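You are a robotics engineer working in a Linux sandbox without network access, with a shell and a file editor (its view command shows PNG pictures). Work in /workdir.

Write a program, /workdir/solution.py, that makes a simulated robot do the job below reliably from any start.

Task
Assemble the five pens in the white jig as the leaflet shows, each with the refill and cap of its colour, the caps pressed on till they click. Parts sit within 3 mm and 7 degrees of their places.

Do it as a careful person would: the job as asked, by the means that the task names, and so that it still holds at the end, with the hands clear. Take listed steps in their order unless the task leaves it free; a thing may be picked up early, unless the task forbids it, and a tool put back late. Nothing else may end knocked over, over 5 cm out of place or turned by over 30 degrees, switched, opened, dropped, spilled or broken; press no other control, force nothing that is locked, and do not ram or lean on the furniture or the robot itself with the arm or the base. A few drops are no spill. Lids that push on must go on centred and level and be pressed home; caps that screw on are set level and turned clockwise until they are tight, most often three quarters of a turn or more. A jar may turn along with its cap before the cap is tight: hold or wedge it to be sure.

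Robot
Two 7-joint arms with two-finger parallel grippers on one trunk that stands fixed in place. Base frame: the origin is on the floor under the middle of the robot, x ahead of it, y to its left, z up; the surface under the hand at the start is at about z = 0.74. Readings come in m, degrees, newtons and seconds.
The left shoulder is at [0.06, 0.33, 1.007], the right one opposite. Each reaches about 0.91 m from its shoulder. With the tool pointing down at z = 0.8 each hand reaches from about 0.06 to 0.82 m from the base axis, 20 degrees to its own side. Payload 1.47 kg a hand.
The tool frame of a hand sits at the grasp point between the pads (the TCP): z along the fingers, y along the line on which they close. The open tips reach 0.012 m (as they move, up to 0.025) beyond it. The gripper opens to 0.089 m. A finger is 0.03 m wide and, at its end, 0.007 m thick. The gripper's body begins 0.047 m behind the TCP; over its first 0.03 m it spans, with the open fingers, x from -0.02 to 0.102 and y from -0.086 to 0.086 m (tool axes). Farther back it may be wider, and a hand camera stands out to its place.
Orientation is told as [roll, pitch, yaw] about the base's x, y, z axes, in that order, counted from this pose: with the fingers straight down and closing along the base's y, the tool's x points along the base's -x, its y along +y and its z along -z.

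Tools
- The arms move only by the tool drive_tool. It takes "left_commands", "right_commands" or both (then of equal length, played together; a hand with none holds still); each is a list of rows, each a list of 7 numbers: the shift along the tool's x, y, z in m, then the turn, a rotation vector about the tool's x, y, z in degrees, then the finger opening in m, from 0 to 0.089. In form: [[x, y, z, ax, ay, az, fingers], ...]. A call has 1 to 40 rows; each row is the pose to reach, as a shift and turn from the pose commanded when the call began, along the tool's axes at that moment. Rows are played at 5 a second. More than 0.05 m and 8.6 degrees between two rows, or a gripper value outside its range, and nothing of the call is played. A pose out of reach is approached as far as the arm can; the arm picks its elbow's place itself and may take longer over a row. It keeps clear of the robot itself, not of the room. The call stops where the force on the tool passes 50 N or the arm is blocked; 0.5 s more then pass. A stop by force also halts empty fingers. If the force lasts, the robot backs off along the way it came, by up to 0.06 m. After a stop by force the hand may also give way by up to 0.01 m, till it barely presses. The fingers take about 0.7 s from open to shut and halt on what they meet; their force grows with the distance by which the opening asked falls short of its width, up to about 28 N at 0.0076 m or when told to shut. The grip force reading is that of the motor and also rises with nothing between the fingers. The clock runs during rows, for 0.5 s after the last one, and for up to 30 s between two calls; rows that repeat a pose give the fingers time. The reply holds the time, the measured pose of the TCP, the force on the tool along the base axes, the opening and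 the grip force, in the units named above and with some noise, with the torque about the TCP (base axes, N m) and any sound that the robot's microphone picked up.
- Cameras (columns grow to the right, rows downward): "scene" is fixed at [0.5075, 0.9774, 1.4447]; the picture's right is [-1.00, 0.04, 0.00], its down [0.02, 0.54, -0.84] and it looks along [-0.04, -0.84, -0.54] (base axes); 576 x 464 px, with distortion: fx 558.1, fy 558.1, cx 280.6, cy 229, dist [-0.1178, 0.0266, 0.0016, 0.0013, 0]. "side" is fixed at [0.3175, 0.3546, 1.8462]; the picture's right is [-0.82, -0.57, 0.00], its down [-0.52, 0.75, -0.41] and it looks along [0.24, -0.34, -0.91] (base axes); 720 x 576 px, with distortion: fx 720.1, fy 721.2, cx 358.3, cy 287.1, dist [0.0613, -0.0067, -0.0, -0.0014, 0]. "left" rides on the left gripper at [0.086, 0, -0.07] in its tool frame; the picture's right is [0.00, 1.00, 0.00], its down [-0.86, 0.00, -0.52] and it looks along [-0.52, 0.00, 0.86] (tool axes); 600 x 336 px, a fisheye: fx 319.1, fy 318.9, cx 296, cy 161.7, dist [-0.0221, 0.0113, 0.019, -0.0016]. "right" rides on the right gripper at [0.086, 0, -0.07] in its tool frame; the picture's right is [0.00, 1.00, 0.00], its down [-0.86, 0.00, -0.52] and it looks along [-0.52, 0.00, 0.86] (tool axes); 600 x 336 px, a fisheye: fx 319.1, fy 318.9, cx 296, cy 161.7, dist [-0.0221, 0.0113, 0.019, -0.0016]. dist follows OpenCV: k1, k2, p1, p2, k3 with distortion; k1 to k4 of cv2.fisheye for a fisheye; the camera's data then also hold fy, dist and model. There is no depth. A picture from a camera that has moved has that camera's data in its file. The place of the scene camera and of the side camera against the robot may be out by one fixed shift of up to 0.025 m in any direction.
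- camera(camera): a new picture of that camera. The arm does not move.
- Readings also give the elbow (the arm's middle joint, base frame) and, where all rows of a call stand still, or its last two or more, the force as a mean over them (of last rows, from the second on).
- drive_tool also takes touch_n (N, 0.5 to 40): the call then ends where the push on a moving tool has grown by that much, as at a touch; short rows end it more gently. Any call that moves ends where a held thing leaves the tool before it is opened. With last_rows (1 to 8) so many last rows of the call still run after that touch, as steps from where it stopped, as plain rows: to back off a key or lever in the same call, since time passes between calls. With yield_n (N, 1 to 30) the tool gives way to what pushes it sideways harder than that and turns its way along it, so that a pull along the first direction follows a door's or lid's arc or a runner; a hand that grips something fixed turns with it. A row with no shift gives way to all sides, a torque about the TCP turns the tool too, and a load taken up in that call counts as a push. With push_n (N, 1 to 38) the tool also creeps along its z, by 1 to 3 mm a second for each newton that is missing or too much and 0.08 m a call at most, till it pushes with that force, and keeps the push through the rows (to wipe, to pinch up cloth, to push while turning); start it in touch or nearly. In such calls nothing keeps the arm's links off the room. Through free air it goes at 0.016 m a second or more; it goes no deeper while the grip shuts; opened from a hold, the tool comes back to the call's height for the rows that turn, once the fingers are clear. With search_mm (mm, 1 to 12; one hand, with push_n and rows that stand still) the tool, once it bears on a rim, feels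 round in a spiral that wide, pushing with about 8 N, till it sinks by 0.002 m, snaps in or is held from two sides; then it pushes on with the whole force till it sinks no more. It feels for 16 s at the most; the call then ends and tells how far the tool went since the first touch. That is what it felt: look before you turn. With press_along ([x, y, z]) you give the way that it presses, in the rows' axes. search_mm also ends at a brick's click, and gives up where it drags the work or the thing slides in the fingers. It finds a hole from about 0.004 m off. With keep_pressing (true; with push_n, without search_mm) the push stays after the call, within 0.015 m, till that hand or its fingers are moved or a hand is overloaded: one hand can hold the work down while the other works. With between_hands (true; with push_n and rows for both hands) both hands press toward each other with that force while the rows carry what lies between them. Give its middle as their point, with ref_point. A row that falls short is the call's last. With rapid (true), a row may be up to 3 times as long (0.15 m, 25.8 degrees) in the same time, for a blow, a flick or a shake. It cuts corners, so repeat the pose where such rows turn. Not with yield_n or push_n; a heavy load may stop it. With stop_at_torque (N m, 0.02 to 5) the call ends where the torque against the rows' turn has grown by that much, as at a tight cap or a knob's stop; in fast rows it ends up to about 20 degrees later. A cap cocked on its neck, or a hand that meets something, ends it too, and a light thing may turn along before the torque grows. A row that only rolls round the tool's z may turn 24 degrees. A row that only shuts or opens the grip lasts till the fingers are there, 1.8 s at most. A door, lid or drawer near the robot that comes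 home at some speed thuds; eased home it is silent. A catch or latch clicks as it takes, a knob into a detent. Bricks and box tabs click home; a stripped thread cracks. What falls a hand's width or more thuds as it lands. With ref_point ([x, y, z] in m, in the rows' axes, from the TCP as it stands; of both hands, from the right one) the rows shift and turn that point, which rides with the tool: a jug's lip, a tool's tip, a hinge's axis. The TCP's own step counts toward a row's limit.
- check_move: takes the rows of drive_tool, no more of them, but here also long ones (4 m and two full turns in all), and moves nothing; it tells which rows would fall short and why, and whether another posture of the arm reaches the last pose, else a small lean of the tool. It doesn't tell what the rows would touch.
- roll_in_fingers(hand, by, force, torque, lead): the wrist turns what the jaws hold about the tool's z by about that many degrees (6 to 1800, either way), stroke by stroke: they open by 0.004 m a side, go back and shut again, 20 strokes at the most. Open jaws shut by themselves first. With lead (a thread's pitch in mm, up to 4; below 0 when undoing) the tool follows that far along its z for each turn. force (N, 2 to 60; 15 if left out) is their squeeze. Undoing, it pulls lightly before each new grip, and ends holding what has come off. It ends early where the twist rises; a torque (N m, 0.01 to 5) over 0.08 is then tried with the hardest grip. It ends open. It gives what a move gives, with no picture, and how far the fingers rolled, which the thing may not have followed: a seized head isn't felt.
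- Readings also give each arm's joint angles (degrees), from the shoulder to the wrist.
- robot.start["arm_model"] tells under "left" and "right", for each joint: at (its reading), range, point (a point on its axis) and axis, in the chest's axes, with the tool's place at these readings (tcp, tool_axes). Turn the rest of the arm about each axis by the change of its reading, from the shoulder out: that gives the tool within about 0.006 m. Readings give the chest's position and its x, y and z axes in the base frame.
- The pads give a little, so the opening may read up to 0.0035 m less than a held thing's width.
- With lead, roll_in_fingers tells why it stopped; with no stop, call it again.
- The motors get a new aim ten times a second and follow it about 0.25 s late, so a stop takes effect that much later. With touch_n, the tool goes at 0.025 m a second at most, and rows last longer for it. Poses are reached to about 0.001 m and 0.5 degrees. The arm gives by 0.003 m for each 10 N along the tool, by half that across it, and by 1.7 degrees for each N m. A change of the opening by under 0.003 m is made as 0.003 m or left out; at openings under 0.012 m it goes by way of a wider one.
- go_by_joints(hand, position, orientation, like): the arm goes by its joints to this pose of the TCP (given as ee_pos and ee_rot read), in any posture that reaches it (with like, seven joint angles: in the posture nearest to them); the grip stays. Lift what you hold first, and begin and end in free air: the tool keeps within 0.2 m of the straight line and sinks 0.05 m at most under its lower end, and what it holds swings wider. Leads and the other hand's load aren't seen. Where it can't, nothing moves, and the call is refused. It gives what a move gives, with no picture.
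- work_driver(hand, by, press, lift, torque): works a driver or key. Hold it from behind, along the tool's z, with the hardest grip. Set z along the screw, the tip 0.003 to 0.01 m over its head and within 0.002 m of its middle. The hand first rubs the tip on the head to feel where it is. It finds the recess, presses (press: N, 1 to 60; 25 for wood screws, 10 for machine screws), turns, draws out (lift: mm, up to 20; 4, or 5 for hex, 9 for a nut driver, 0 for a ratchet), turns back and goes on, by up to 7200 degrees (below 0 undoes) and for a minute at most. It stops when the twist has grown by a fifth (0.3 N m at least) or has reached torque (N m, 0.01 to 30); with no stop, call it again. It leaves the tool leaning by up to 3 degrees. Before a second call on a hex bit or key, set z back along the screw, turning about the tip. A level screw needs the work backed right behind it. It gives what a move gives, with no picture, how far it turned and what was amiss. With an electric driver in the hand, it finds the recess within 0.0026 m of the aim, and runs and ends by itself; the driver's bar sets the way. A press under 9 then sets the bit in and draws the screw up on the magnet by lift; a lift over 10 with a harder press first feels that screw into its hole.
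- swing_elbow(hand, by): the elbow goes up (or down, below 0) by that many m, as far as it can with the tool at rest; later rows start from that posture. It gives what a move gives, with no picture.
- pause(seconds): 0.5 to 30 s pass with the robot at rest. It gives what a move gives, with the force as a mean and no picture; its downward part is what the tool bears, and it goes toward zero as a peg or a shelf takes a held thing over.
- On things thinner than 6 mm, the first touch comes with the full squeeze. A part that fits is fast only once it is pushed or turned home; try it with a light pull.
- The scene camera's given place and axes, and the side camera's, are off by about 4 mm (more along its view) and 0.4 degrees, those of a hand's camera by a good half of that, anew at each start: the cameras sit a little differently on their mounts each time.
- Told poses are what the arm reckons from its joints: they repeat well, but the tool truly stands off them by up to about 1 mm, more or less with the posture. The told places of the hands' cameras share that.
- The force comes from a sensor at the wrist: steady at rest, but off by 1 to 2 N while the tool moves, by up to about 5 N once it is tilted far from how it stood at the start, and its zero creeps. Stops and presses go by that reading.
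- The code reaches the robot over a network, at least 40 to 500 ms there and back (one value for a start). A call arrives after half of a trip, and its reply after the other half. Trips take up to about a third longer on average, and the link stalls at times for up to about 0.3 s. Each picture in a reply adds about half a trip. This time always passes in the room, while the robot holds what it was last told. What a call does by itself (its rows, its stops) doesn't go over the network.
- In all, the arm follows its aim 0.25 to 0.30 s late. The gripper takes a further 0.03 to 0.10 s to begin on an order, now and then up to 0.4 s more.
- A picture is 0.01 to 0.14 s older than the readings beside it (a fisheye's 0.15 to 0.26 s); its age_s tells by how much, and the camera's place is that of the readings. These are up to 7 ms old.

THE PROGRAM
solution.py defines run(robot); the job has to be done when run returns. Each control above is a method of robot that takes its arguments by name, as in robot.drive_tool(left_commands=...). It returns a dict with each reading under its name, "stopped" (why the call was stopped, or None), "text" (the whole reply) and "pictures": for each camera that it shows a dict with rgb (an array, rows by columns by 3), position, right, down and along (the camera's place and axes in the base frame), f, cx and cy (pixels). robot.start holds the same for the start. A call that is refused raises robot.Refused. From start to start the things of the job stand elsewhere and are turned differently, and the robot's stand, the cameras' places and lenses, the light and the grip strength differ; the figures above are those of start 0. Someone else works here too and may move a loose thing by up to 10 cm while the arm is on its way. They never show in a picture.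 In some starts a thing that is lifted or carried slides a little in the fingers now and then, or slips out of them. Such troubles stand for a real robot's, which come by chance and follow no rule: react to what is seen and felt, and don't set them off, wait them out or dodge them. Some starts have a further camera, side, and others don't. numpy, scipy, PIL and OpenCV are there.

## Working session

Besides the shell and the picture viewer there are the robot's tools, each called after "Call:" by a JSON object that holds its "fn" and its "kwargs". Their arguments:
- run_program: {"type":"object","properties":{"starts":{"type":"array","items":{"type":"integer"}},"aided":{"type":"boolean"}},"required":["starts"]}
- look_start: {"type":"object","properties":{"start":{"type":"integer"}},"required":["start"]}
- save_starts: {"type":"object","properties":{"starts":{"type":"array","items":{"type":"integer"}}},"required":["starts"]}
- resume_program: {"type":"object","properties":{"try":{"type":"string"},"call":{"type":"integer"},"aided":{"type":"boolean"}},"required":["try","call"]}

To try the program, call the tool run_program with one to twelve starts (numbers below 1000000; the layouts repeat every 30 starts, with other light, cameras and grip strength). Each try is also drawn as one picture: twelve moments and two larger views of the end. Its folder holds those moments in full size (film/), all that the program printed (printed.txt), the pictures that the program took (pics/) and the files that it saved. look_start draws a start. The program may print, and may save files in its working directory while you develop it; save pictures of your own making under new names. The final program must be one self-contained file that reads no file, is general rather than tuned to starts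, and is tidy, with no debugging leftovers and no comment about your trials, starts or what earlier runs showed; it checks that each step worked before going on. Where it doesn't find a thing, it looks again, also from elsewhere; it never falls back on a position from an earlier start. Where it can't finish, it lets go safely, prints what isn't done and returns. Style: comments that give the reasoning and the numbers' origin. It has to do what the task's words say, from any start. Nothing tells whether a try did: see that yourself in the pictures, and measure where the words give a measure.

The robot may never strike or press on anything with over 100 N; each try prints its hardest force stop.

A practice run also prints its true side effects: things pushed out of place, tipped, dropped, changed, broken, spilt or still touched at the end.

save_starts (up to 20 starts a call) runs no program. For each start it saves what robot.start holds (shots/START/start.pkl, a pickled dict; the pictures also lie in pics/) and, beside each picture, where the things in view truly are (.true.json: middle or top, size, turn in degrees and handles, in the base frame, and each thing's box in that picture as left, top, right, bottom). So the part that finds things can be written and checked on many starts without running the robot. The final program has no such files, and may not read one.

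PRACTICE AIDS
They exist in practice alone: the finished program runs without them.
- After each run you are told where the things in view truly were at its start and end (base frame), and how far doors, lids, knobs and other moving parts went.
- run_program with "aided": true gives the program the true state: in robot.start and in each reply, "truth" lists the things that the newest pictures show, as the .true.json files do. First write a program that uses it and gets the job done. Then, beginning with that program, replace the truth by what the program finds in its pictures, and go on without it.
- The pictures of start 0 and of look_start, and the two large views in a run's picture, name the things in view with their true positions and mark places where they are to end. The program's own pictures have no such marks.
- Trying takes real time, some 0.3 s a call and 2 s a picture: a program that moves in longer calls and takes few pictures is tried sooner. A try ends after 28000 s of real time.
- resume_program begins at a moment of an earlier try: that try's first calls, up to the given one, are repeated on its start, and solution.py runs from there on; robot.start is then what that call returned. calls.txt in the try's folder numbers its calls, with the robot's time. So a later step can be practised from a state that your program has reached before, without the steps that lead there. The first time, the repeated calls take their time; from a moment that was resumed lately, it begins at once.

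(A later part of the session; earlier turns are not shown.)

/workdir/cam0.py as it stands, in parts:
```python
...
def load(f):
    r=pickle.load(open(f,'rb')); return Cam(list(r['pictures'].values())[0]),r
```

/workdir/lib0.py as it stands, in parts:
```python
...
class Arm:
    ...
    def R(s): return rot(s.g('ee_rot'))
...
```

View /workdir/tmp/a.png

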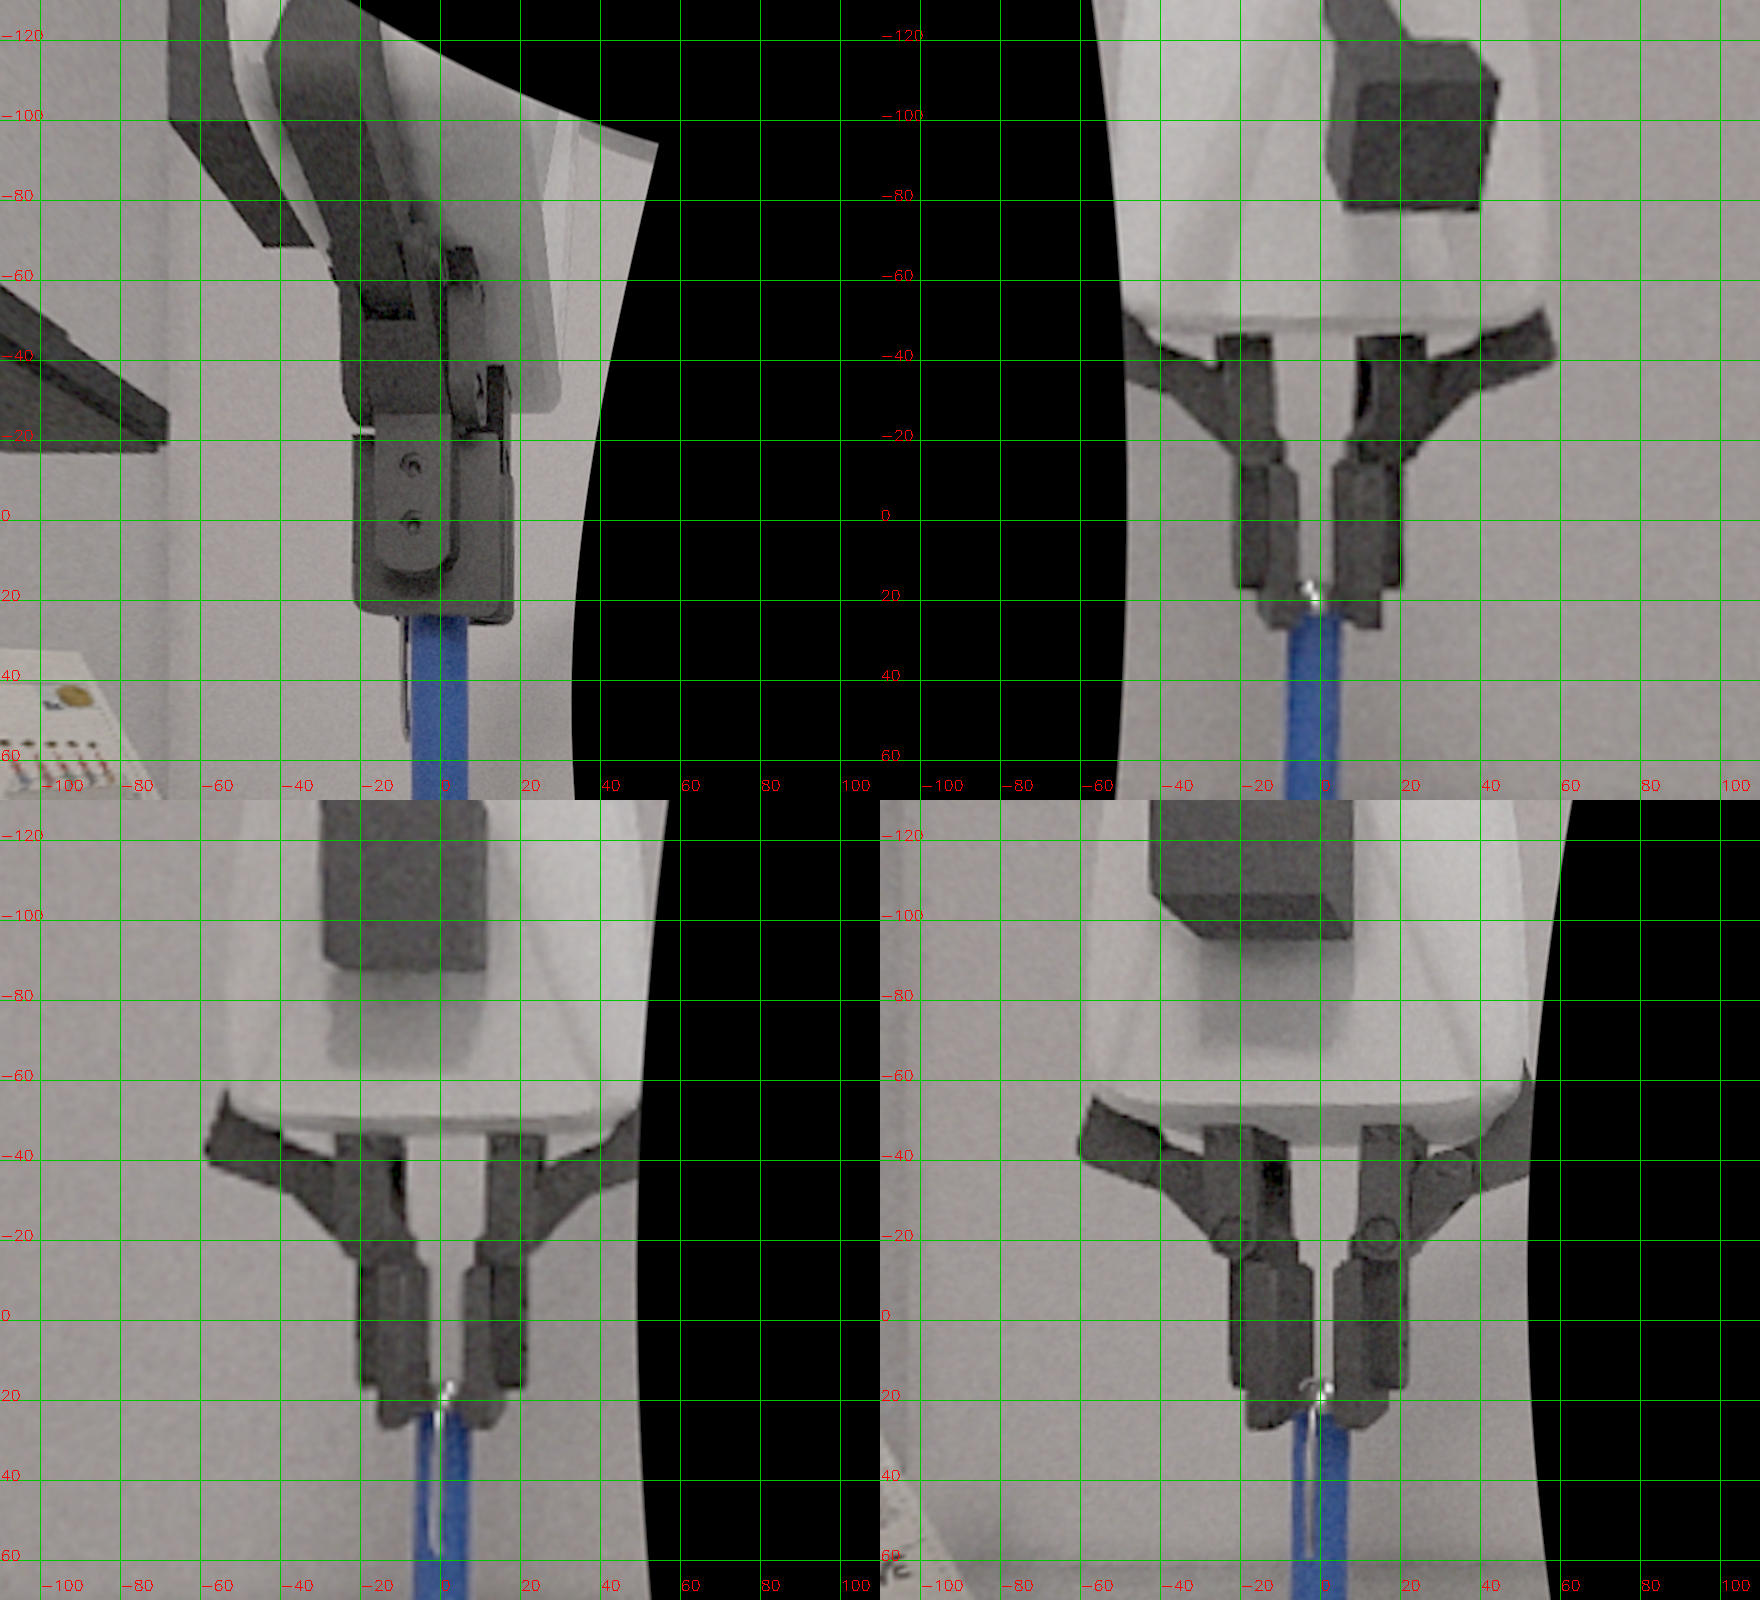

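```bash
mkdir -p /workdir/src && cd /workdir && cat > src/a_head.py <<'E'
"""Assemble five pens in the white jig: barrels, refills, centre rings, caps.

Everything is found with the two hand cameras. Each camera is first calibrated
on the jig; after that the known shapes of the kit are fitted to the edges in
its pictures. The left hand sets the barrels and refills, the right hand the
rings and caps. Lengths are in m and angles in degrees, in the base frame
unless said otherwise.
"""
import copy
import itertools
from collections import namedtuple

import cv2
import numpy as np
from scipy.optimize import linear_sum_assignment
from scipy.spatial.transform import Rotation

MM = 0.001
UP = np.array([0.0, 0.0, 1.0])

# ---------------------------------------------------------------- the kit
# Sizes are those of the kit, measured by triangulation and by touch.
TABLE = 0.740
PENS = 5
PITCH = 40 * MM                     # between neighbours, in the jig and in both racks
JIG_TOP = TABLE + 50 * MM
JIG_SIZE = (70 * MM, 205 * MM)
HOLE_RADIUS, DOT_RADIUS = 7.5 * MM, 6 * MM
DOT_OFFSET = 23.5 * MM              # from each hole to its colour dot
RACK_SIZE = (208 * MM, 98 * MM)

# sections: (from, to, radius, paint) along the axis, counted from the foot.
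# stored, seated: height of the foot in the rack and in the finished pen.
# side: the row's place across its rack. tips: where the fingertips end, from the foot.
Kind = namedtuple("Kind", "name length width sections stored seated side tips")
BARREL = Kind("barrel", 86 * MM, 14 * MM,
              ((18 * MM, 70 * MM, 7 * MM, "own"), (70 * MM, 86 * MM, 5.5 * MM, "brass")),
              TABLE + 6 * MM, TABLE + 6 * MM, 26.5 * MM, 50 * MM)
REFILL = Kind("refill", 98 * MM, 5.5 * MM, ((11 * MM, 98 * MM, 2.75 * MM, "own"),),
              TABLE + 6 * MM, TABLE + 24 * MM, -26.5 * MM, 73 * MM)
RING = Kind("ring", 8 * MM, 17 * MM, ((0.0, 8 * MM, 8.5 * MM, "brass"),),
            TABLE + 24 * MM, TABLE + 76 * MM, 26 * MM, -3 * MM)
CAP = Kind("cap", 61 * MM, 14 * MM,
           ((0.0, 53 * MM, 7 * MM, "own"), (53 * MM, 61 * MM, 6.5 * MM, "chrome")),
           TABLE + 14 * MM, TABLE + 84 * MM, -26 * MM, 24 * MM)

# A tint is the direction in RGB along which a surface stands out from grey surroundings.
DARK = -np.ones(3) / 3
BRASS = np.array([0.55, 0.25, -0.8])


def unit(vector):
    return vector / np.linalg.norm(vector)


def turn(yaw):
    """The rotation about the vertical by this angle."""
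    cos, sin = np.cos(np.radians(yaw)), np.sin(np.radians(yaw))
    return np.array([[cos, -sin, 0.0], [sin, cos, 0.0], [0.0, 0.0, 1.0]])


def tool_axes(roll, pitch, yaw):
    """The tool's axes, as columns, for an orientation as the robot tells it."""
    return Rotation.from_euler("xyz", [roll, pitch, yaw], degrees=True).as_matrix() @ np.diag([-1.0, 1, -1])


E
cat > src/b_vision.py <<'E'
# ---------------------------------------------------------------- pictures and edges
FINGERTIP = 24.8 * MM               # beyond the TCP, at the small openings used here

# A finger as boxes in the tool frame, in mm: half width in x, y from the pad's face, z.
FINGER_BOXES = ((15.5, (0, 8), (-15, 25.5)), (11, (0, 15), (-20, 17.5)),
                (17, (1, 22), (-50, -13)), (15, (10, 55), (-70, -28)))

# An outline is a line of points on the edge of a convex thing whose middle is `inside`.
Outline = namedtuple("Outline", "view points inside tint solid")


class View:
    """A picture of a hand's fisheye camera, with the hand's pose at that time."""

    def __init__(self, picture, position, axes, opening, mount, gain):
        self.raw = cv2.GaussianBlur(picture["rgb"].astype(np.float32), (0, 0), 0.8)
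        self.gain = gain
        self.position, self.axes, self.opening = position, axes, opening
        self.focal = np.array([picture["f"], picture.get("fy", picture["f"])])
        self.centre = np.array([picture["cx"], picture["cy"]])
        self.dist = np.asarray(picture["dist"], float)
        left, _, right = np.linalg.svd([picture["right"], picture["down"], picture["along"]])
        self.told = np.asarray(picture["position"], float), left @ right
        self.place(mount)
        self.free = self.finger_mask()

    def place(self, mount):
        """Correct the told camera pose by a shift and a rotation vector in its own axes."""
        eye, frame = self.told
        self.eye = eye + mount[:3] @ frame
        self.frame = Rotation.from_rotvec(mount[3:], degrees=True).as_matrix().T @ frame

    def mounted(self, mount):
        other = copy.copy(self)
        other.place(mount)
        return other

    def project(self, points):
        local = (points - self.eye) @ self.frame.T
        radius = np.hypot(local[..., 0], local[..., 1]) + 1e-12
        angle = np.arctan2(radius, local[..., 2])
        square, k = np.minimum(angle, 1.3) ** 2, self.dist
        angle = angle * (1 + square * (k[0] + square * (k[1] + square * (k[2] + square * k[3]))))
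        return local[..., :2] * (angle / radius)[..., None] * self.focal + self.centre

    def finger_mask(self):
        """1 where the picture shows neither the fingers nor its own border."""
        mask = np.zeros(self.raw.shape[:2], np.uint8)
        mask[2:-2, 2:-2] = 1
        for side, (half, across, along) in itertools.product((-1, 1), FINGER_BOXES):
            corners = np.array(list(itertools.product((-half, half), across, along))) * MM
            corners[:, 1] = side * (corners[:, 1] + self.opening / 2)
            pixels = self.project(self.position + corners @ self.axes.T)
            cv2.fillConvexPoly(mask, cv2.convexHull(np.round(pixels).astype(np.int32)), 0)
        return mask

    @staticmethod
    def lookup(image, pixels, method):
        grid = pixels.reshape(len(pixels), -1, 2).astype(np.float32)
        return cv2.remap(image, grid, None, method).reshape(pixels.shape[:-1] + image.shape[2:])

    def colours(self, pixels):
        return self.lookup(self.raw, pixels, cv2.INTER_LINEAR) * self.gain

    def shows(self, pixels):
        return self.lookup(self.free, pixels, cv2.INTER_NEAREST) > 0

    def plan(self, height, middle, half, step):
        """The picture as a map of a level plane: its points, colours and where they are seen."""
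        ticks = np.arange(-half, half, step)
        x, y = np.meshgrid(middle[0] + ticks, middle[1] + ticks, indexing="ij")
        points = np.stack([x, y, np.full_like(x, height)], -1)
        pixels = self.project(points)
        return points, self.colours(pixels), self.shows(pixels)


def behind(eye, points, solids):
    """Which points lie behind one of the cylinders (foot, axis, from, to, radius)."""
    hidden = np.zeros(len(points), bool)
    ray = points - eye
    for foot, axis, low, high, radius in solids:
        start, rise = (eye - foot) @ axis, ray @ axis + 1e-12
        ends = np.sort([(low - start) / rise, (high - start) / rise], axis=0)
        first, last = np.maximum(ends[0], 0), np.minimum(ends[1], 0.995)
        origin, flat = eye - foot - start * axis, ray - rise[:, None] * axis
        nearest = np.clip(-(flat @ origin) / (flat ** 2).sum(1), first, last)
        hidden |= (first < last) & (np.linalg.norm(origin + nearest[:, None] * flat, axis=1) < radius + 0.5 * MM)
    return hidden


class Edges:
    """The visible points of some outlines, with their outward normals in the pictures."""

    def __init__(self, outlines, parts=()):
        solids = {(id(part), i): solid for part in parts for i, solid in enumerate(part.solids())}
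        self.groups, normals, tints, keep = [], [], [], []
        for line in outlines:
            view = line.view
            pixels = view.project(line.points)
            along = np.gradient(pixels, axis=0)
            normal = along[:, ::-1] * [1, -1] / (np.linalg.norm(along, axis=1)[:, None] + 1e-9)
            normal *= np.sign(np.mean(np.sum(normal * (pixels - view.project(line.inside)), axis=1)))
            others = [solid for key, solid in solids.items() if key != line.solid]
            seen = view.shows(pixels + 2.5 * normal) & view.shows(pixels - 2.5 * normal)
            keep.append(seen & ~behind(view.eye, line.points, others))
            normals.append(normal)
            tints.append(np.tile(line.tint, (len(pixels), 1)))
            self.groups += [id(view.raw)] * len(pixels)
        self.keep = np.concatenate(keep)
        self.views = {id(line.view.raw): line.view for line in outlines}
        self.groups = np.array(self.groups)[self.keep]
        self.normals, self.tints = np.vstack(normals)[self.keep], np.vstack(tints)[self.keep]
        self.pixels = self.locate(outlines)

    def locate(self, outlines):
        return np.vstack([line.view.project(line.points) for line in outlines])[self.keep]

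    def fall(self, pixels):
        """How much each point's tint falls off across the outline, at places (points, tries, 2)."""
        result = np.zeros(pixels.shape[:2])
        for key, view in self.views.items():
            rows = self.groups == key
            if rows.any():
                inner, outer = (pixels[rows] + side * 1.25 * self.normals[rows, None] for side in (-1, 1))
                change = np.einsum("ntc,nc->nt", view.colours(inner) - view.colours(outer), self.tints[rows])
                result[rows] = change * (view.shows(inner) & view.shows(outer))
        return result

    def measure(self, reach):
        """The way to the strongest edge along each normal, in pixels, and its weight."""
        steps = np.arange(-reach - 1, reach + 1.01, 0.25)
        fall = self.fall(self.pixels[:, None] + steps[:, None] * self.normals[:, None])
        best = fall.argmax(axis=1)
        strength = fall.max(axis=1)
        peak = np.maximum(fall - 0.7 * strength[:, None], 1e-9) * (np.abs(steps - steps[best, None]) <= 2)
        offset = peak @ steps / peak.sum(axis=1)
        # Grain makes falls of up to about 4 grey levels; 15 is a clear edge.
        return offset, np.clip((strength - 4) / 11, 0, 1) * (np.abs(steps[best]) <= reach)

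    def support(self):
        """The share of the points that have an edge within 1.2 pixels."""
        if len(self.pixels) < 8:
            return 0.0
        offset, weight = self.measure(2.0)
        return float(np.mean(np.minimum(2 * weight, 1) * (np.abs(offset) < 1.2)))


def fit(trace, spread, parts=lambda values: (), search=True):
    """Find the values, about 0 +- spread, at which trace(values) lies on the pictures' edges.

    A random search that narrows down on the sum of the edges' strengths finds
    the right edges; robust least squares on their distances then refines it.
    parts(values) are the things that may hide the outlines.
    """
    spread = np.asarray(spread, float)
    random = np.random.default_rng(0)

    def linearise(at):
        edges = Edges(trace(at * spread), parts(at * spread))
        slopes = [(edges.locate(trace((at + 0.01 * step) * spread)) - edges.pixels) / 0.01
                  for step in np.eye(len(at))]
        return edges, np.stack(slopes, axis=-1)

    at = np.zeros(len(spread))
    for width in (1.0, 0.4, 0.15) if search else ():
        edges, slopes = linearise(at)
        if len(edges.pixels) < 8:
            return at * spread, 0.0
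        tries = np.vstack([0 * at, width * random.normal(size=(1500, len(at)))])
        fall = edges.fall(edges.pixels[:, None] + np.einsum("npk,tk->ntp", slopes, tries))
        score = np.tanh(fall / 15).mean(axis=0) - 0.01 * ((at + tries) ** 2).sum(axis=1)
        at = at + tries[score.argmax()]
    for reach in (3.0, 2.0, 2.0):
        edges, slopes = linearise(at)
        if len(edges.pixels) < 8:
            return at * spread, 0.0
        offset, weight = edges.measure(reach)
        across = np.einsum("np,npk->nk", edges.normals, slopes)
        step = np.zeros(len(at))
        for _ in range(6):
            trust = weight / (1 + ((offset - across @ step) / (0.3 * reach)) ** 2)
            step = np.linalg.solve((across.T * trust) @ across + np.eye(len(at)), (across.T * trust) @ offset - at)
        at = at + step
    return at * spread, Edges(trace(at * spread), parts(at * spread)).support()


E
cat > src/c_things.py <<'E'
# ---------------------------------------------------------------- the things
class Part:
    """A barrel, refill, ring or cap: stacked cylinders on an axis that points up from its foot."""

    def __init__(self, kind, foot, floor):
        self.kind, self.foot, self.axis = kind, foot, UP
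        self.floor = floor          # what lies lower is hidden in a rack or in the jig
        self.tint = None            # unknown until its colour has been read
        self.pen = None

    def at(self, length):
        return self.foot + length * self.axis

    @property
    def top(self):
        return self.at(self.kind.length)

    def bent(self, foot_shift, top_shift):
        """A copy with both ends shifted."""
        other = copy.copy(self)
        other.foot = self.foot + foot_shift
        other.axis = unit(self.top + top_shift - other.foot)
        return other

    def solids(self):
        return [(self.foot, self.axis, low, high, radius) for low, high, radius, _ in self.kind.sections]

    def outlines(self, view):
        """The two sides and the two end arcs of each matt section; chrome mirrors its surroundings."""
        sight = view.eye - self.foot
        level = sight @ self.axis
        distance = np.linalg.norm(sight - level * self.axis)
        near = (sight - level * self.axis) / distance
        side = np.cross(self.axis, near)
        lines = []
        for index, (low, high, radius, paint) in enumerate(self.kind.sections):
            tint = {"own": self.tint, "brass": BRASS, "chrome": None}[paint]
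            if tint is None:
                continue
            sunk = self.kind.length if self.floor is None else 0
            edge = np.arccos(min(radius / distance, 0.95))
            front = np.linspace(-0.9, 0.9, 14) * edge
            back = np.pi + np.linspace(-0.9, 0.9, 14) * (np.pi - edge)
            start = max(low, self.floor + 2 * MM - self.foot[2]) if self.floor else low
            count = int(np.clip((high - low) / (2 * MM), 4, 20))
            pieces = [(np.linspace(start + MM, high - MM, count), np.full(count, sign * edge)) for sign in (-1, 1)]
            capped = index + 1 < len(self.kind.sections) and self.kind.sections[index + 1][3] == "chrome"
            pieces.append((np.full(14, high), front if capped else back))
            if not self.floor or self.kind.stored + low >= self.floor - 2 * MM:
                pieces.append((np.full(14, low), front))
            for lengths, angles in pieces:
                points = (self.at(lengths[:, None])
                          + radius * (np.cos(angles)[:, None] * near + np.sin(angles)[:, None] * side))
                lines.append(Outline(view, points, self.at((start + high) / 2), tint, (id(self), index)))
        return lines
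E
cat > dv.py <<'E'
# dev helpers: load the sources, make views from pickles, draw overlays
import glob,pickle,sys,os
_src=''.join(open(f).read() for f in sorted(glob.glob('/workdir/src/[a-y]_*.py')))
exec(compile(_src,'core','exec'))
def oldview(f,mount=None,gain=None):
    r=pickle.load(open(f,'rb')); n,p=list(r['pictures'].items())[0]
    A=np.array([p['right'],p['down'],p['along']]); T=np.array([[0,1,0],[-0.857,0,-0.515],[-0.515,0,0.857]])
    U,_,V=np.linalg.svd(A.T@T); R=U@V; pos=np.array(p['position'])-R@[0.086,0,-0.07]
    op=r['r'][n+'_opening'] if 'r' in r else 0.014
    if mount is None:
        mount=np.load('/workdir/tmp/m%s.npy'%n[0].upper()); mount[3:]=np.degrees(mount[3:])
    v=View(p,pos,R,op,mount,np.ones(3) if gain is None else gain); v.rgb=p['rgb']; v.truth=r.get('truth'); return v
def overlay(v,outlines,parts=(),sc=3,box=None,mask=True):
    im=(255*(v.rgb[...,::-1]/255.)**0.75).astype(np.uint8); im=cv2.resize(im,None,fx=sc,fy=sc,interpolation=cv2.INTER_CUBIC)
    if mask:
        for c in cv2.findContours(1-v.free,cv2.RETR_LIST,cv2.CHAIN_APPROX_SIMPLE)[0]: cv2.polylines(im,[(c*sc+sc//2).astype(np.int32)],True,(255,255,0),1)
    if outlines:
        e=Edges(outlines,parts)
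        if len(e.pixels):
            o,w=e.measure(2.0)
            for p,a,b in zip(e.pixels,o,w):
                cv2.circle(im,tuple(np.round(((p+0.5)*sc-0.5)*8).astype(int)),8,(0,255,0) if abs(a)<1.2 and b>0.3 else (255,0,255),-1,cv2.LINE_AA,3)
    if box: im=im[box[1]*sc:box[3]*sc,box[0]*sc:box[2]*sc]
    return im
def sheet(ims,out='/workdir/tmp/a.png',W=1900):
    w=max(i.shape[1] for i in ims); h=max(i.shape[0] for i in ims)
    nc=max(1,min(len(ims),W//w)); nr=-(-len(ims)//nc); S=np.zeros((nr*h,nc*w,3),np.uint8)
    for k,i in enumerate(ims): S[k//nc*h:k//nc*h+i.shape[0],k%nc*w:k%nc*w+i.shape[1]]=i
    cv2.imwrite(out,S)
E
python3 - <<'E'
import json,glob
for f in sorted(glob.glob('/workdir/shots/0/pics/*.true.json'))[2:3]:
    for t in json.load(open(f))['things']: print(t)
E
```

```text
{'name': 'pen barrel', 'centre': [0.666, 0.277, 0.789], 'size': [0.014, 0.014, 0.086], 'yaw': -78.0, 'tilt': 0, 'foot_top_z': [0.746, 0.832], 'box': [161, 311, 172, 339]}
{'name': 'pen refill', 'centre': [0.599, 0.208, 0.795], 'size': [0.006, 0.006, 0.098], 'yaw': -78.0, 'tilt': 1, 'foot_top_z': [0.746, 0.844], 'box': [204, 279, 210, 310]}
{'name': 'centre ring', 'centre': [0.508, -0.201, 0.768], 'size': [0.017, 0.017, 0.008], 'yaw': -92.0, 'tilt': 0, 'foot_top_z': [0.764, 0.772], 'box': [253, 196, 260, 202]}
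{'name': 'pen barrel', 'centre': [0.549, 0.251, 0.789], 'size': [0.014, 0.014, 0.086], 'yaw': -78.0, 'tilt': 0, 'foot_top_z': [0.746, 0.832], 'box': [230, 298, 240, 327]}
{'name': 'pen refill', 'centre': [0.717, 0.234, 0.795], 'size': [0.006, 0.006, 0.098], 'yaw': -78.0, 'tilt': 1, 'foot_top_z': [0.746, 0.844], 'box': [135, 290, 144, 318]}
{'name': 'centre ring', 'centre': [0.548, -0.202, 0.768], 'size': [0.017, 0.017, 0.008], 'yaw': -92.0, 'tilt': 0, 'foot_top_z': [0.764, 0.772], 'box': [236, 196, 243, 202]}
{'name': 'pen barrel', 'centre': [0.705, 0.286, 0.789], 'size': [0.014, 0.014, 0.086], 'yaw': -78.0, 'tilt': 0, 'foot_top_z': [0.746, 0.832], 'box': [137, 314, 149, 343]}
{'name': 'pen refill', 'centre': [0.638, 0.217, 0.795], 'size': [0.006, 0.006, 0.098], 'yaw': -78.0, 'tilt': 1, 'foot_top_z': [0.746, 0.844], 'box': [181, 283, 187, 308]}
{'name': 'centre ring', 'centre': [0.588, -0.203, 0.768], 'size': [0.017, 0.017, 0.008], 'yaw': -92.0, 'tilt': 0, 'foot_top_z': [0.764, 0.772], 'box': [220, 196, 227, 202]}
{'name': 'pen barrel', 'centre': [0.588, 0.26, 0.789], 'size': [0.014, 0.014, 0.086], 'yaw': -78.0, 'tilt': 0, 'foot_top_z': [0.746, 0.832], 'box': [208, 302, 218, 331]}
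{'name': 'pen refill', 'centre': [0.56, 0.199, 0.795], 'size': [0.006, 0.006, 0.098], 'yaw': -78.0, 'tilt': 1, 'foot_top_z': [0.746, 0.844], 'box': [226, 276, 231, 306]}
{'name': 'centre ring', 'centre': [0.628, -0.205, 0.768], 'size': [0.017, 0.017, 0.008], 'yaw': -92.0, 'tilt': 0, 'foot_top_z': [0.764, 0.772], 'box': [204, 197, 211, 203]}
{'name': 'pen barrel', 'centre': [0.627, 0.269, 0.789], 'size': [0.014, 0.014, 0.086], 'yaw': -78.0, 'tilt': 0, 'foot_top_z': [0.746, 0.832], 'box': [184, 307, 194, 335]}
{'name': 'pen refill', 'centre': [0.678, 0.226, 0.795], 'size': [0.006, 0.006, 0.098], 'yaw': -78.0, 'tilt': 2, 'foot_top_z': [0.746, 0.844], 'box': [157, 287, 165, 311]}
{'name': 'centre ring', 'centre': [0.668, -0.206, 0.768], 'size': [0.017, 0.017, 0.008], 'yaw': -92.0, 'tilt': 0, 'foot_top_z': [0.764, 0.772], 'box': [188, 197, 195, 203]}
{'name': 'pen cap', 'centre': [0.588, -0.255, 0.784], 'size': [0.014, 0.017, 0.061], 'yaw': -92.0, 'tilt': 0, 'foot_top_z': [0.754, 0.815], 'box': [221, 172, 229, 195]}
```

```bash
cd /workdir && python3 - <<'E'
s=open('src/b_vision.py').read()
s=s.replace("solids = {(id(part), i): solid for part in parts for i, solid in enumerate(part.solids())}","solids = {key: solid for part in parts for key, solid in part.solids().items()}")
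open('src/b_vision.py','w').write(s)
E
cat > src/c_things.py <<'E'
# ---------------------------------------------------------------- the things
class Part:
    """A barrel, refill, ring or cap: stacked cylinders on an axis that points up from its foot."""

    def __init__(self, kind, slot):
        self.kind, self.slot = kind, slot
        self.foot, self.axis = np.zeros(3), UP
        self.sunk = 0.0             # so much of it is hidden in a rack or in the jig
        self.tint = None            # unknown until its colour has been read
        self.pen = slot

    def at(self, length):
        return self.foot + length * self.axis

    @property
    def top(self):
        return self.at(self.kind.length)

    def bent(self, foot_shift, top_shift):
        """A copy with both ends shifted."""
        other = copy.copy(self)
        other.foot = self.foot + foot_shift
        other.axis = unit(self.top + top_shift - other.foot)
        return other

    def solids(self):
        return {(self.kind.name, self.slot, index): (self.foot, self.axis, low, high, radius)
                for index, (low, high, radius, _) in enumerate(self.kind.sections)}

    def outlines(self, view):
        """The two sides and the end arcs of each matt section; chrome only mirrors its surroundings."""
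        sight = view.eye - self.foot
        sight = sight - (sight @ self.axis) * self.axis
        near = unit(sight)
        side = np.cross(self.axis, near)
        lines = []
        for index, (low, high, radius, paint) in enumerate(self.kind.sections):
            tint = {"own": self.tint, "brass": BRASS, "chrome": None}[paint]
            if tint is None:
                continue
            edge = np.arccos(min(radius / np.linalg.norm(sight), 0.95))
            front = np.linspace(-0.9, 0.9, 14) * edge
            back = np.pi + np.linspace(-0.9, 0.9, 14) * (np.pi - edge)
            start = max(low, self.sunk)
            count = int(np.clip((high - start) / (2 * MM), 4, 20))
            pieces = [(np.linspace(start + MM, high - MM, count), np.full(count, sign * edge)) for sign in (-1, 1)]
            pieces.append((np.full(14, high), front if self.kind is CAP else back))
            if self.sunk <= low:
                pieces.append((np.full(14, low), front))
            for lengths, angles in pieces:
                points = (self.at(lengths[:, None])
                          + radius * (np.cos(angles)[:, None] * near + np.sin(angles)[:, None] * side))
                lines.append(Outline(view, points, self.at((start + high) / 2), tint,
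                                     (self.kind.name, self.slot, index)))
        return lines


class Rack:
    """A dark block with two rows of five parts. Its own x runs along the rows."""

    def __init__(self, kinds, top):
        self.middle, self.yaw = np.array([0.0, 0.0, top]), 0.0
        self.parts = [Part(kind, slot) for kind in kinds for slot in range(PENS)]

    def home(self, part):
        """Where the foot of this part stands in the rack."""
        return self.middle + turn(self.yaw) @ [(part.slot - 2) * PITCH, part.kind.side,
                                               part.kind.stored - self.middle[2]]

    def put(self, x, y, yaw):
        self.middle, self.yaw = np.array([x, y, self.middle[2]]), yaw
        for part in self.parts:
            part.foot, part.axis = self.home(part), UP
            part.sunk = self.middle[2] - part.kind.stored
        return self

    def moved(self, x, y, yaw):
        other = copy.copy(self)
        other.parts = [copy.copy(part) for part in self.parts]
        return other.put(self.middle[0] + x, self.middle[1] + y, self.yaw + yaw)

    def outlines(self, view, tops):
        """The block's silhouette: its lower edge on the sides that face the camera, else its upper edge."""
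        lines = []
        for (out, half, width), upper in zip(self.faces(), tops):
            along = np.linspace(-0.9, 0.9, int(width / (2.5 * MM)))[:, None] * np.cross(UP, out) * width
            points = self.middle + half * out + along - (0 if upper else self.middle[2] - TABLE) * UP
            lines.append(Outline(view, points, self.middle, DARK, None))
        return lines + [line for part in self.parts for line in part.outlines(view)]

    def faces(self):
        for quarter in range(4):
            yield turn(self.yaw + 90 * quarter)[:, 0], RACK_SIZE[quarter % 2] / 2, RACK_SIZE[1 - quarter % 2] / 2

    def tops(self, view):
        return [(view.eye - self.middle) @ out < half for out, half, _ in self.faces()]
E
cat > tmp/dims.py <<'E'
import sys; sys.path.insert(0,'/workdir')
import dv; from dv import *
COL={'orange':(132,70,30),'red':(110,31,34),'green':(24,69,40),'blue':(33,51,109)}
def tint(n):
    if n=='black': return DARK
    c=np.array(COL[n],float); return unit(c-c.mean())
B0,R0,G0,C0=BARREL,REFILL,RING,CAP
for h in 'LR':
    vs=[oldview(f) for f in sorted(glob.glob(f'runs/005_start0/{h}R*.pkl'))]
    for v in vs: v.opening=0.088; v.free=v.finger_mask()
    def mk(x):
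        dv.RACK_SIZE=(0.208+x[3],0.098+x[4])
        if h=='L':
            a=B0._replace(side=B0.side+x[6],sections=((0.018,0.070+x[8],0.007+x[9],'own'),(0.070+x[8],0.086+x[10],0.0055+x[11],'brass')))
            b=R0._replace(side=R0.side+x[7],sections=((0.011,0.098+x[12],0.00275+x[13],'own'),))
            r=Rack((a,b),0.776+x[5]).put(0.6325+x[0],0.2425+x[1],12.5+x[2]); names='red black orange blue green black blue green orange red'.split()
        else:
            a=G0._replace(side=G0.side+x[6],sections=((x[8],0.008+x[10],0.0085+x[9],'brass'),))
            b=C0._replace(side=C0.side+x[7],sections=((x[11],0.053+x[12],0.007+x[13],'own'),(0.053+x[12],0.061,0.0065,'chrome'))); dv.CAP=b
            r=Rack((a,b),0.754+x[5]).put(0.587+x[0],-0.229+x[1],-1.6+x[2]); names='red red red red red green orange blue red black'.split()
        for p,n in zip(r.parts,names): p.tint=tint(n); p.sunk=0.030 if h=='L' else 0
        return r
    r0=mk(np.zeros(14)); tops=[r0.tops(v) for v in vs]
    base=np.zeros(14)
    for it in range(3):
        def trace(x): r=mk(base+x); return [l for v,t in zip(vs,tops) for l in r.outlines(v,t)]
        x,q=fit(trace,[2e-3,2e-3,1]+[2e-3]*11,lambda x:mk(base+x).parts,search=False); base+=x
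        print(h,q,(base*1000).round(2))
    r=mk(base); sheet([overlay(v,r.outlines(v,t),r.parts,sc=3,box=(130,0,440,300)) for v,t in list(zip(vs,tops))[1:5]],f'tmp/{h}.png')
E
time python3 tmp/dims.py
```

```text
Traceback (most recent call last):
  File "/workdir/tmp/dims.py", line 27, in <module>
    x,q=fit(trace,[2e-3,2e-3,1]+[2e-3]*11,lambda x:mk(base+x).parts,search=False); base+=x
        ~~~^^^^^^^^^^^^^^^^^^^^^^^^^^^^^^^^^^^^^^^^^^^^^^^^^^^^^^^^^^^^^^^^^^^^^^
  File "core", line 240, in fit
  File "core", line 226, in linearise
  File "core", line 182, in locate
IndexError: boolean index did not match indexed array along axis 0; size of axis is 7920 but size of corresponding boolean axis is 7830

real	0m1.457s
user	0m1.167s
sys	0m0.189s
```

View /workdir/tmp/L.png

```text
The path /workdir/tmp/L.png does not exist. Please provide a valid path.
```

View /workdir/tmp/R.png

```text
The path /workdir/tmp/R.png does not exist. Please provide a valid path.
```

```bash
cd /workdir && python3 - <<'E'
s=open('src/c_things.py').read()
s=s.replace("count = int(np.clip((high - start) / (2 * MM), 4, 20))","count = 6 if paint == \"brass\" else 18")
a=s.index("    def outlines(self, view, tops)")
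s=s[:a]+'''    def outlines(self, view):
        """The block's silhouette: its lower edge on the sides that face the camera, else its upper edge."""
        lines = []
        for quarter in range(4):
            out, along, _ = turn(self.yaw + 90 * quarter).T
            depth, width = RACK_SIZE[quarter % 2], RACK_SIZE[1 - quarter % 2]
            points = self.middle + out * depth / 2 + np.outer(np.linspace(-0.45, 0.45, 30), along * width)
            if (view.eye - self.middle) @ out > depth / 2:
                points[:, 2] = TABLE
            lines.append(Outline(view, points, self.middle, DARK, None))
        return lines + [line for part in self.parts for line in part.outlines(view)]
'''
open('src/c_things.py','w').write(s)
s=open('tmp/dims.py').read()
s=s.replace("; tops=[r0.tops(v) for v in vs]","; tops=vs").replace("r.outlines(v,t)","r.outlines(v)").replace("p.sunk=0.030 if h=='L' else 0","p.sunk=0.030 if h=='L' else -0.01")
open('tmp/dims.py','w').write(s)
E
time python3 tmp/dims.py
```

```text
L 0.836116736338774 [-9.300e-01  4.600e-01 -3.734e+01  2.120e+00  2.100e+00  5.900e-01
 -2.800e-01 -4.200e-01 -2.800e-01 -1.900e-01 -4.200e-01 -4.300e-01
 -5.000e-01 -2.000e-02]
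L 0.8364040676056634 [-9.30e-01  4.60e-01 -3.70e+01  2.14e+00  2.12e+00  5.80e-01 -2.80e-01
 -4.20e-01 -2.80e-01 -1.90e-01 -4.30e-01 -4.30e-01 -5.10e-01 -2.00e-02]
L 0.8361345082797289 [-9.200e-01  4.600e-01 -3.696e+01  2.140e+00  2.120e+00  5.800e-01
 -2.800e-01 -4.200e-01 -2.800e-01 -1.900e-01 -4.200e-01 -4.300e-01
 -5.100e-01 -2.000e-02]
R 0.8840090443577563 [-3.6000e-01 -3.3000e-01 -1.8637e+02  1.6900e+00  1.9500e+00 -1.2000e-01
  3.0000e-01  3.0000e-01  1.5200e+00 -2.8000e-01  2.7000e-01  4.0000e-01
  8.8000e-01 -2.7000e-01]
R 0.8832107099144456 [-3.6000e-01 -3.5000e-01 -1.8599e+02  1.7000e+00  2.0000e+00 -1.4000e-01
  3.2000e-01  3.1000e-01  1.5700e+00 -2.8000e-01  2.6000e-01  4.1000e-01
  8.9000e-01 -2.6000e-01]
R 0.8836149047572005 [-3.6000e-01 -3.5000e-01 -1.8646e+02  1.7000e+00  2.0000e+00 -1.4000e-01
  3.2000e-01  3.2000e-01  1.5800e+00 -2.8000e-01  2.5000e-01  4.1000e-01
  8.9000e-01 -2.6000e-01]
real	0m11.321s
user	0m11.326s
sys	0m0.156s
```

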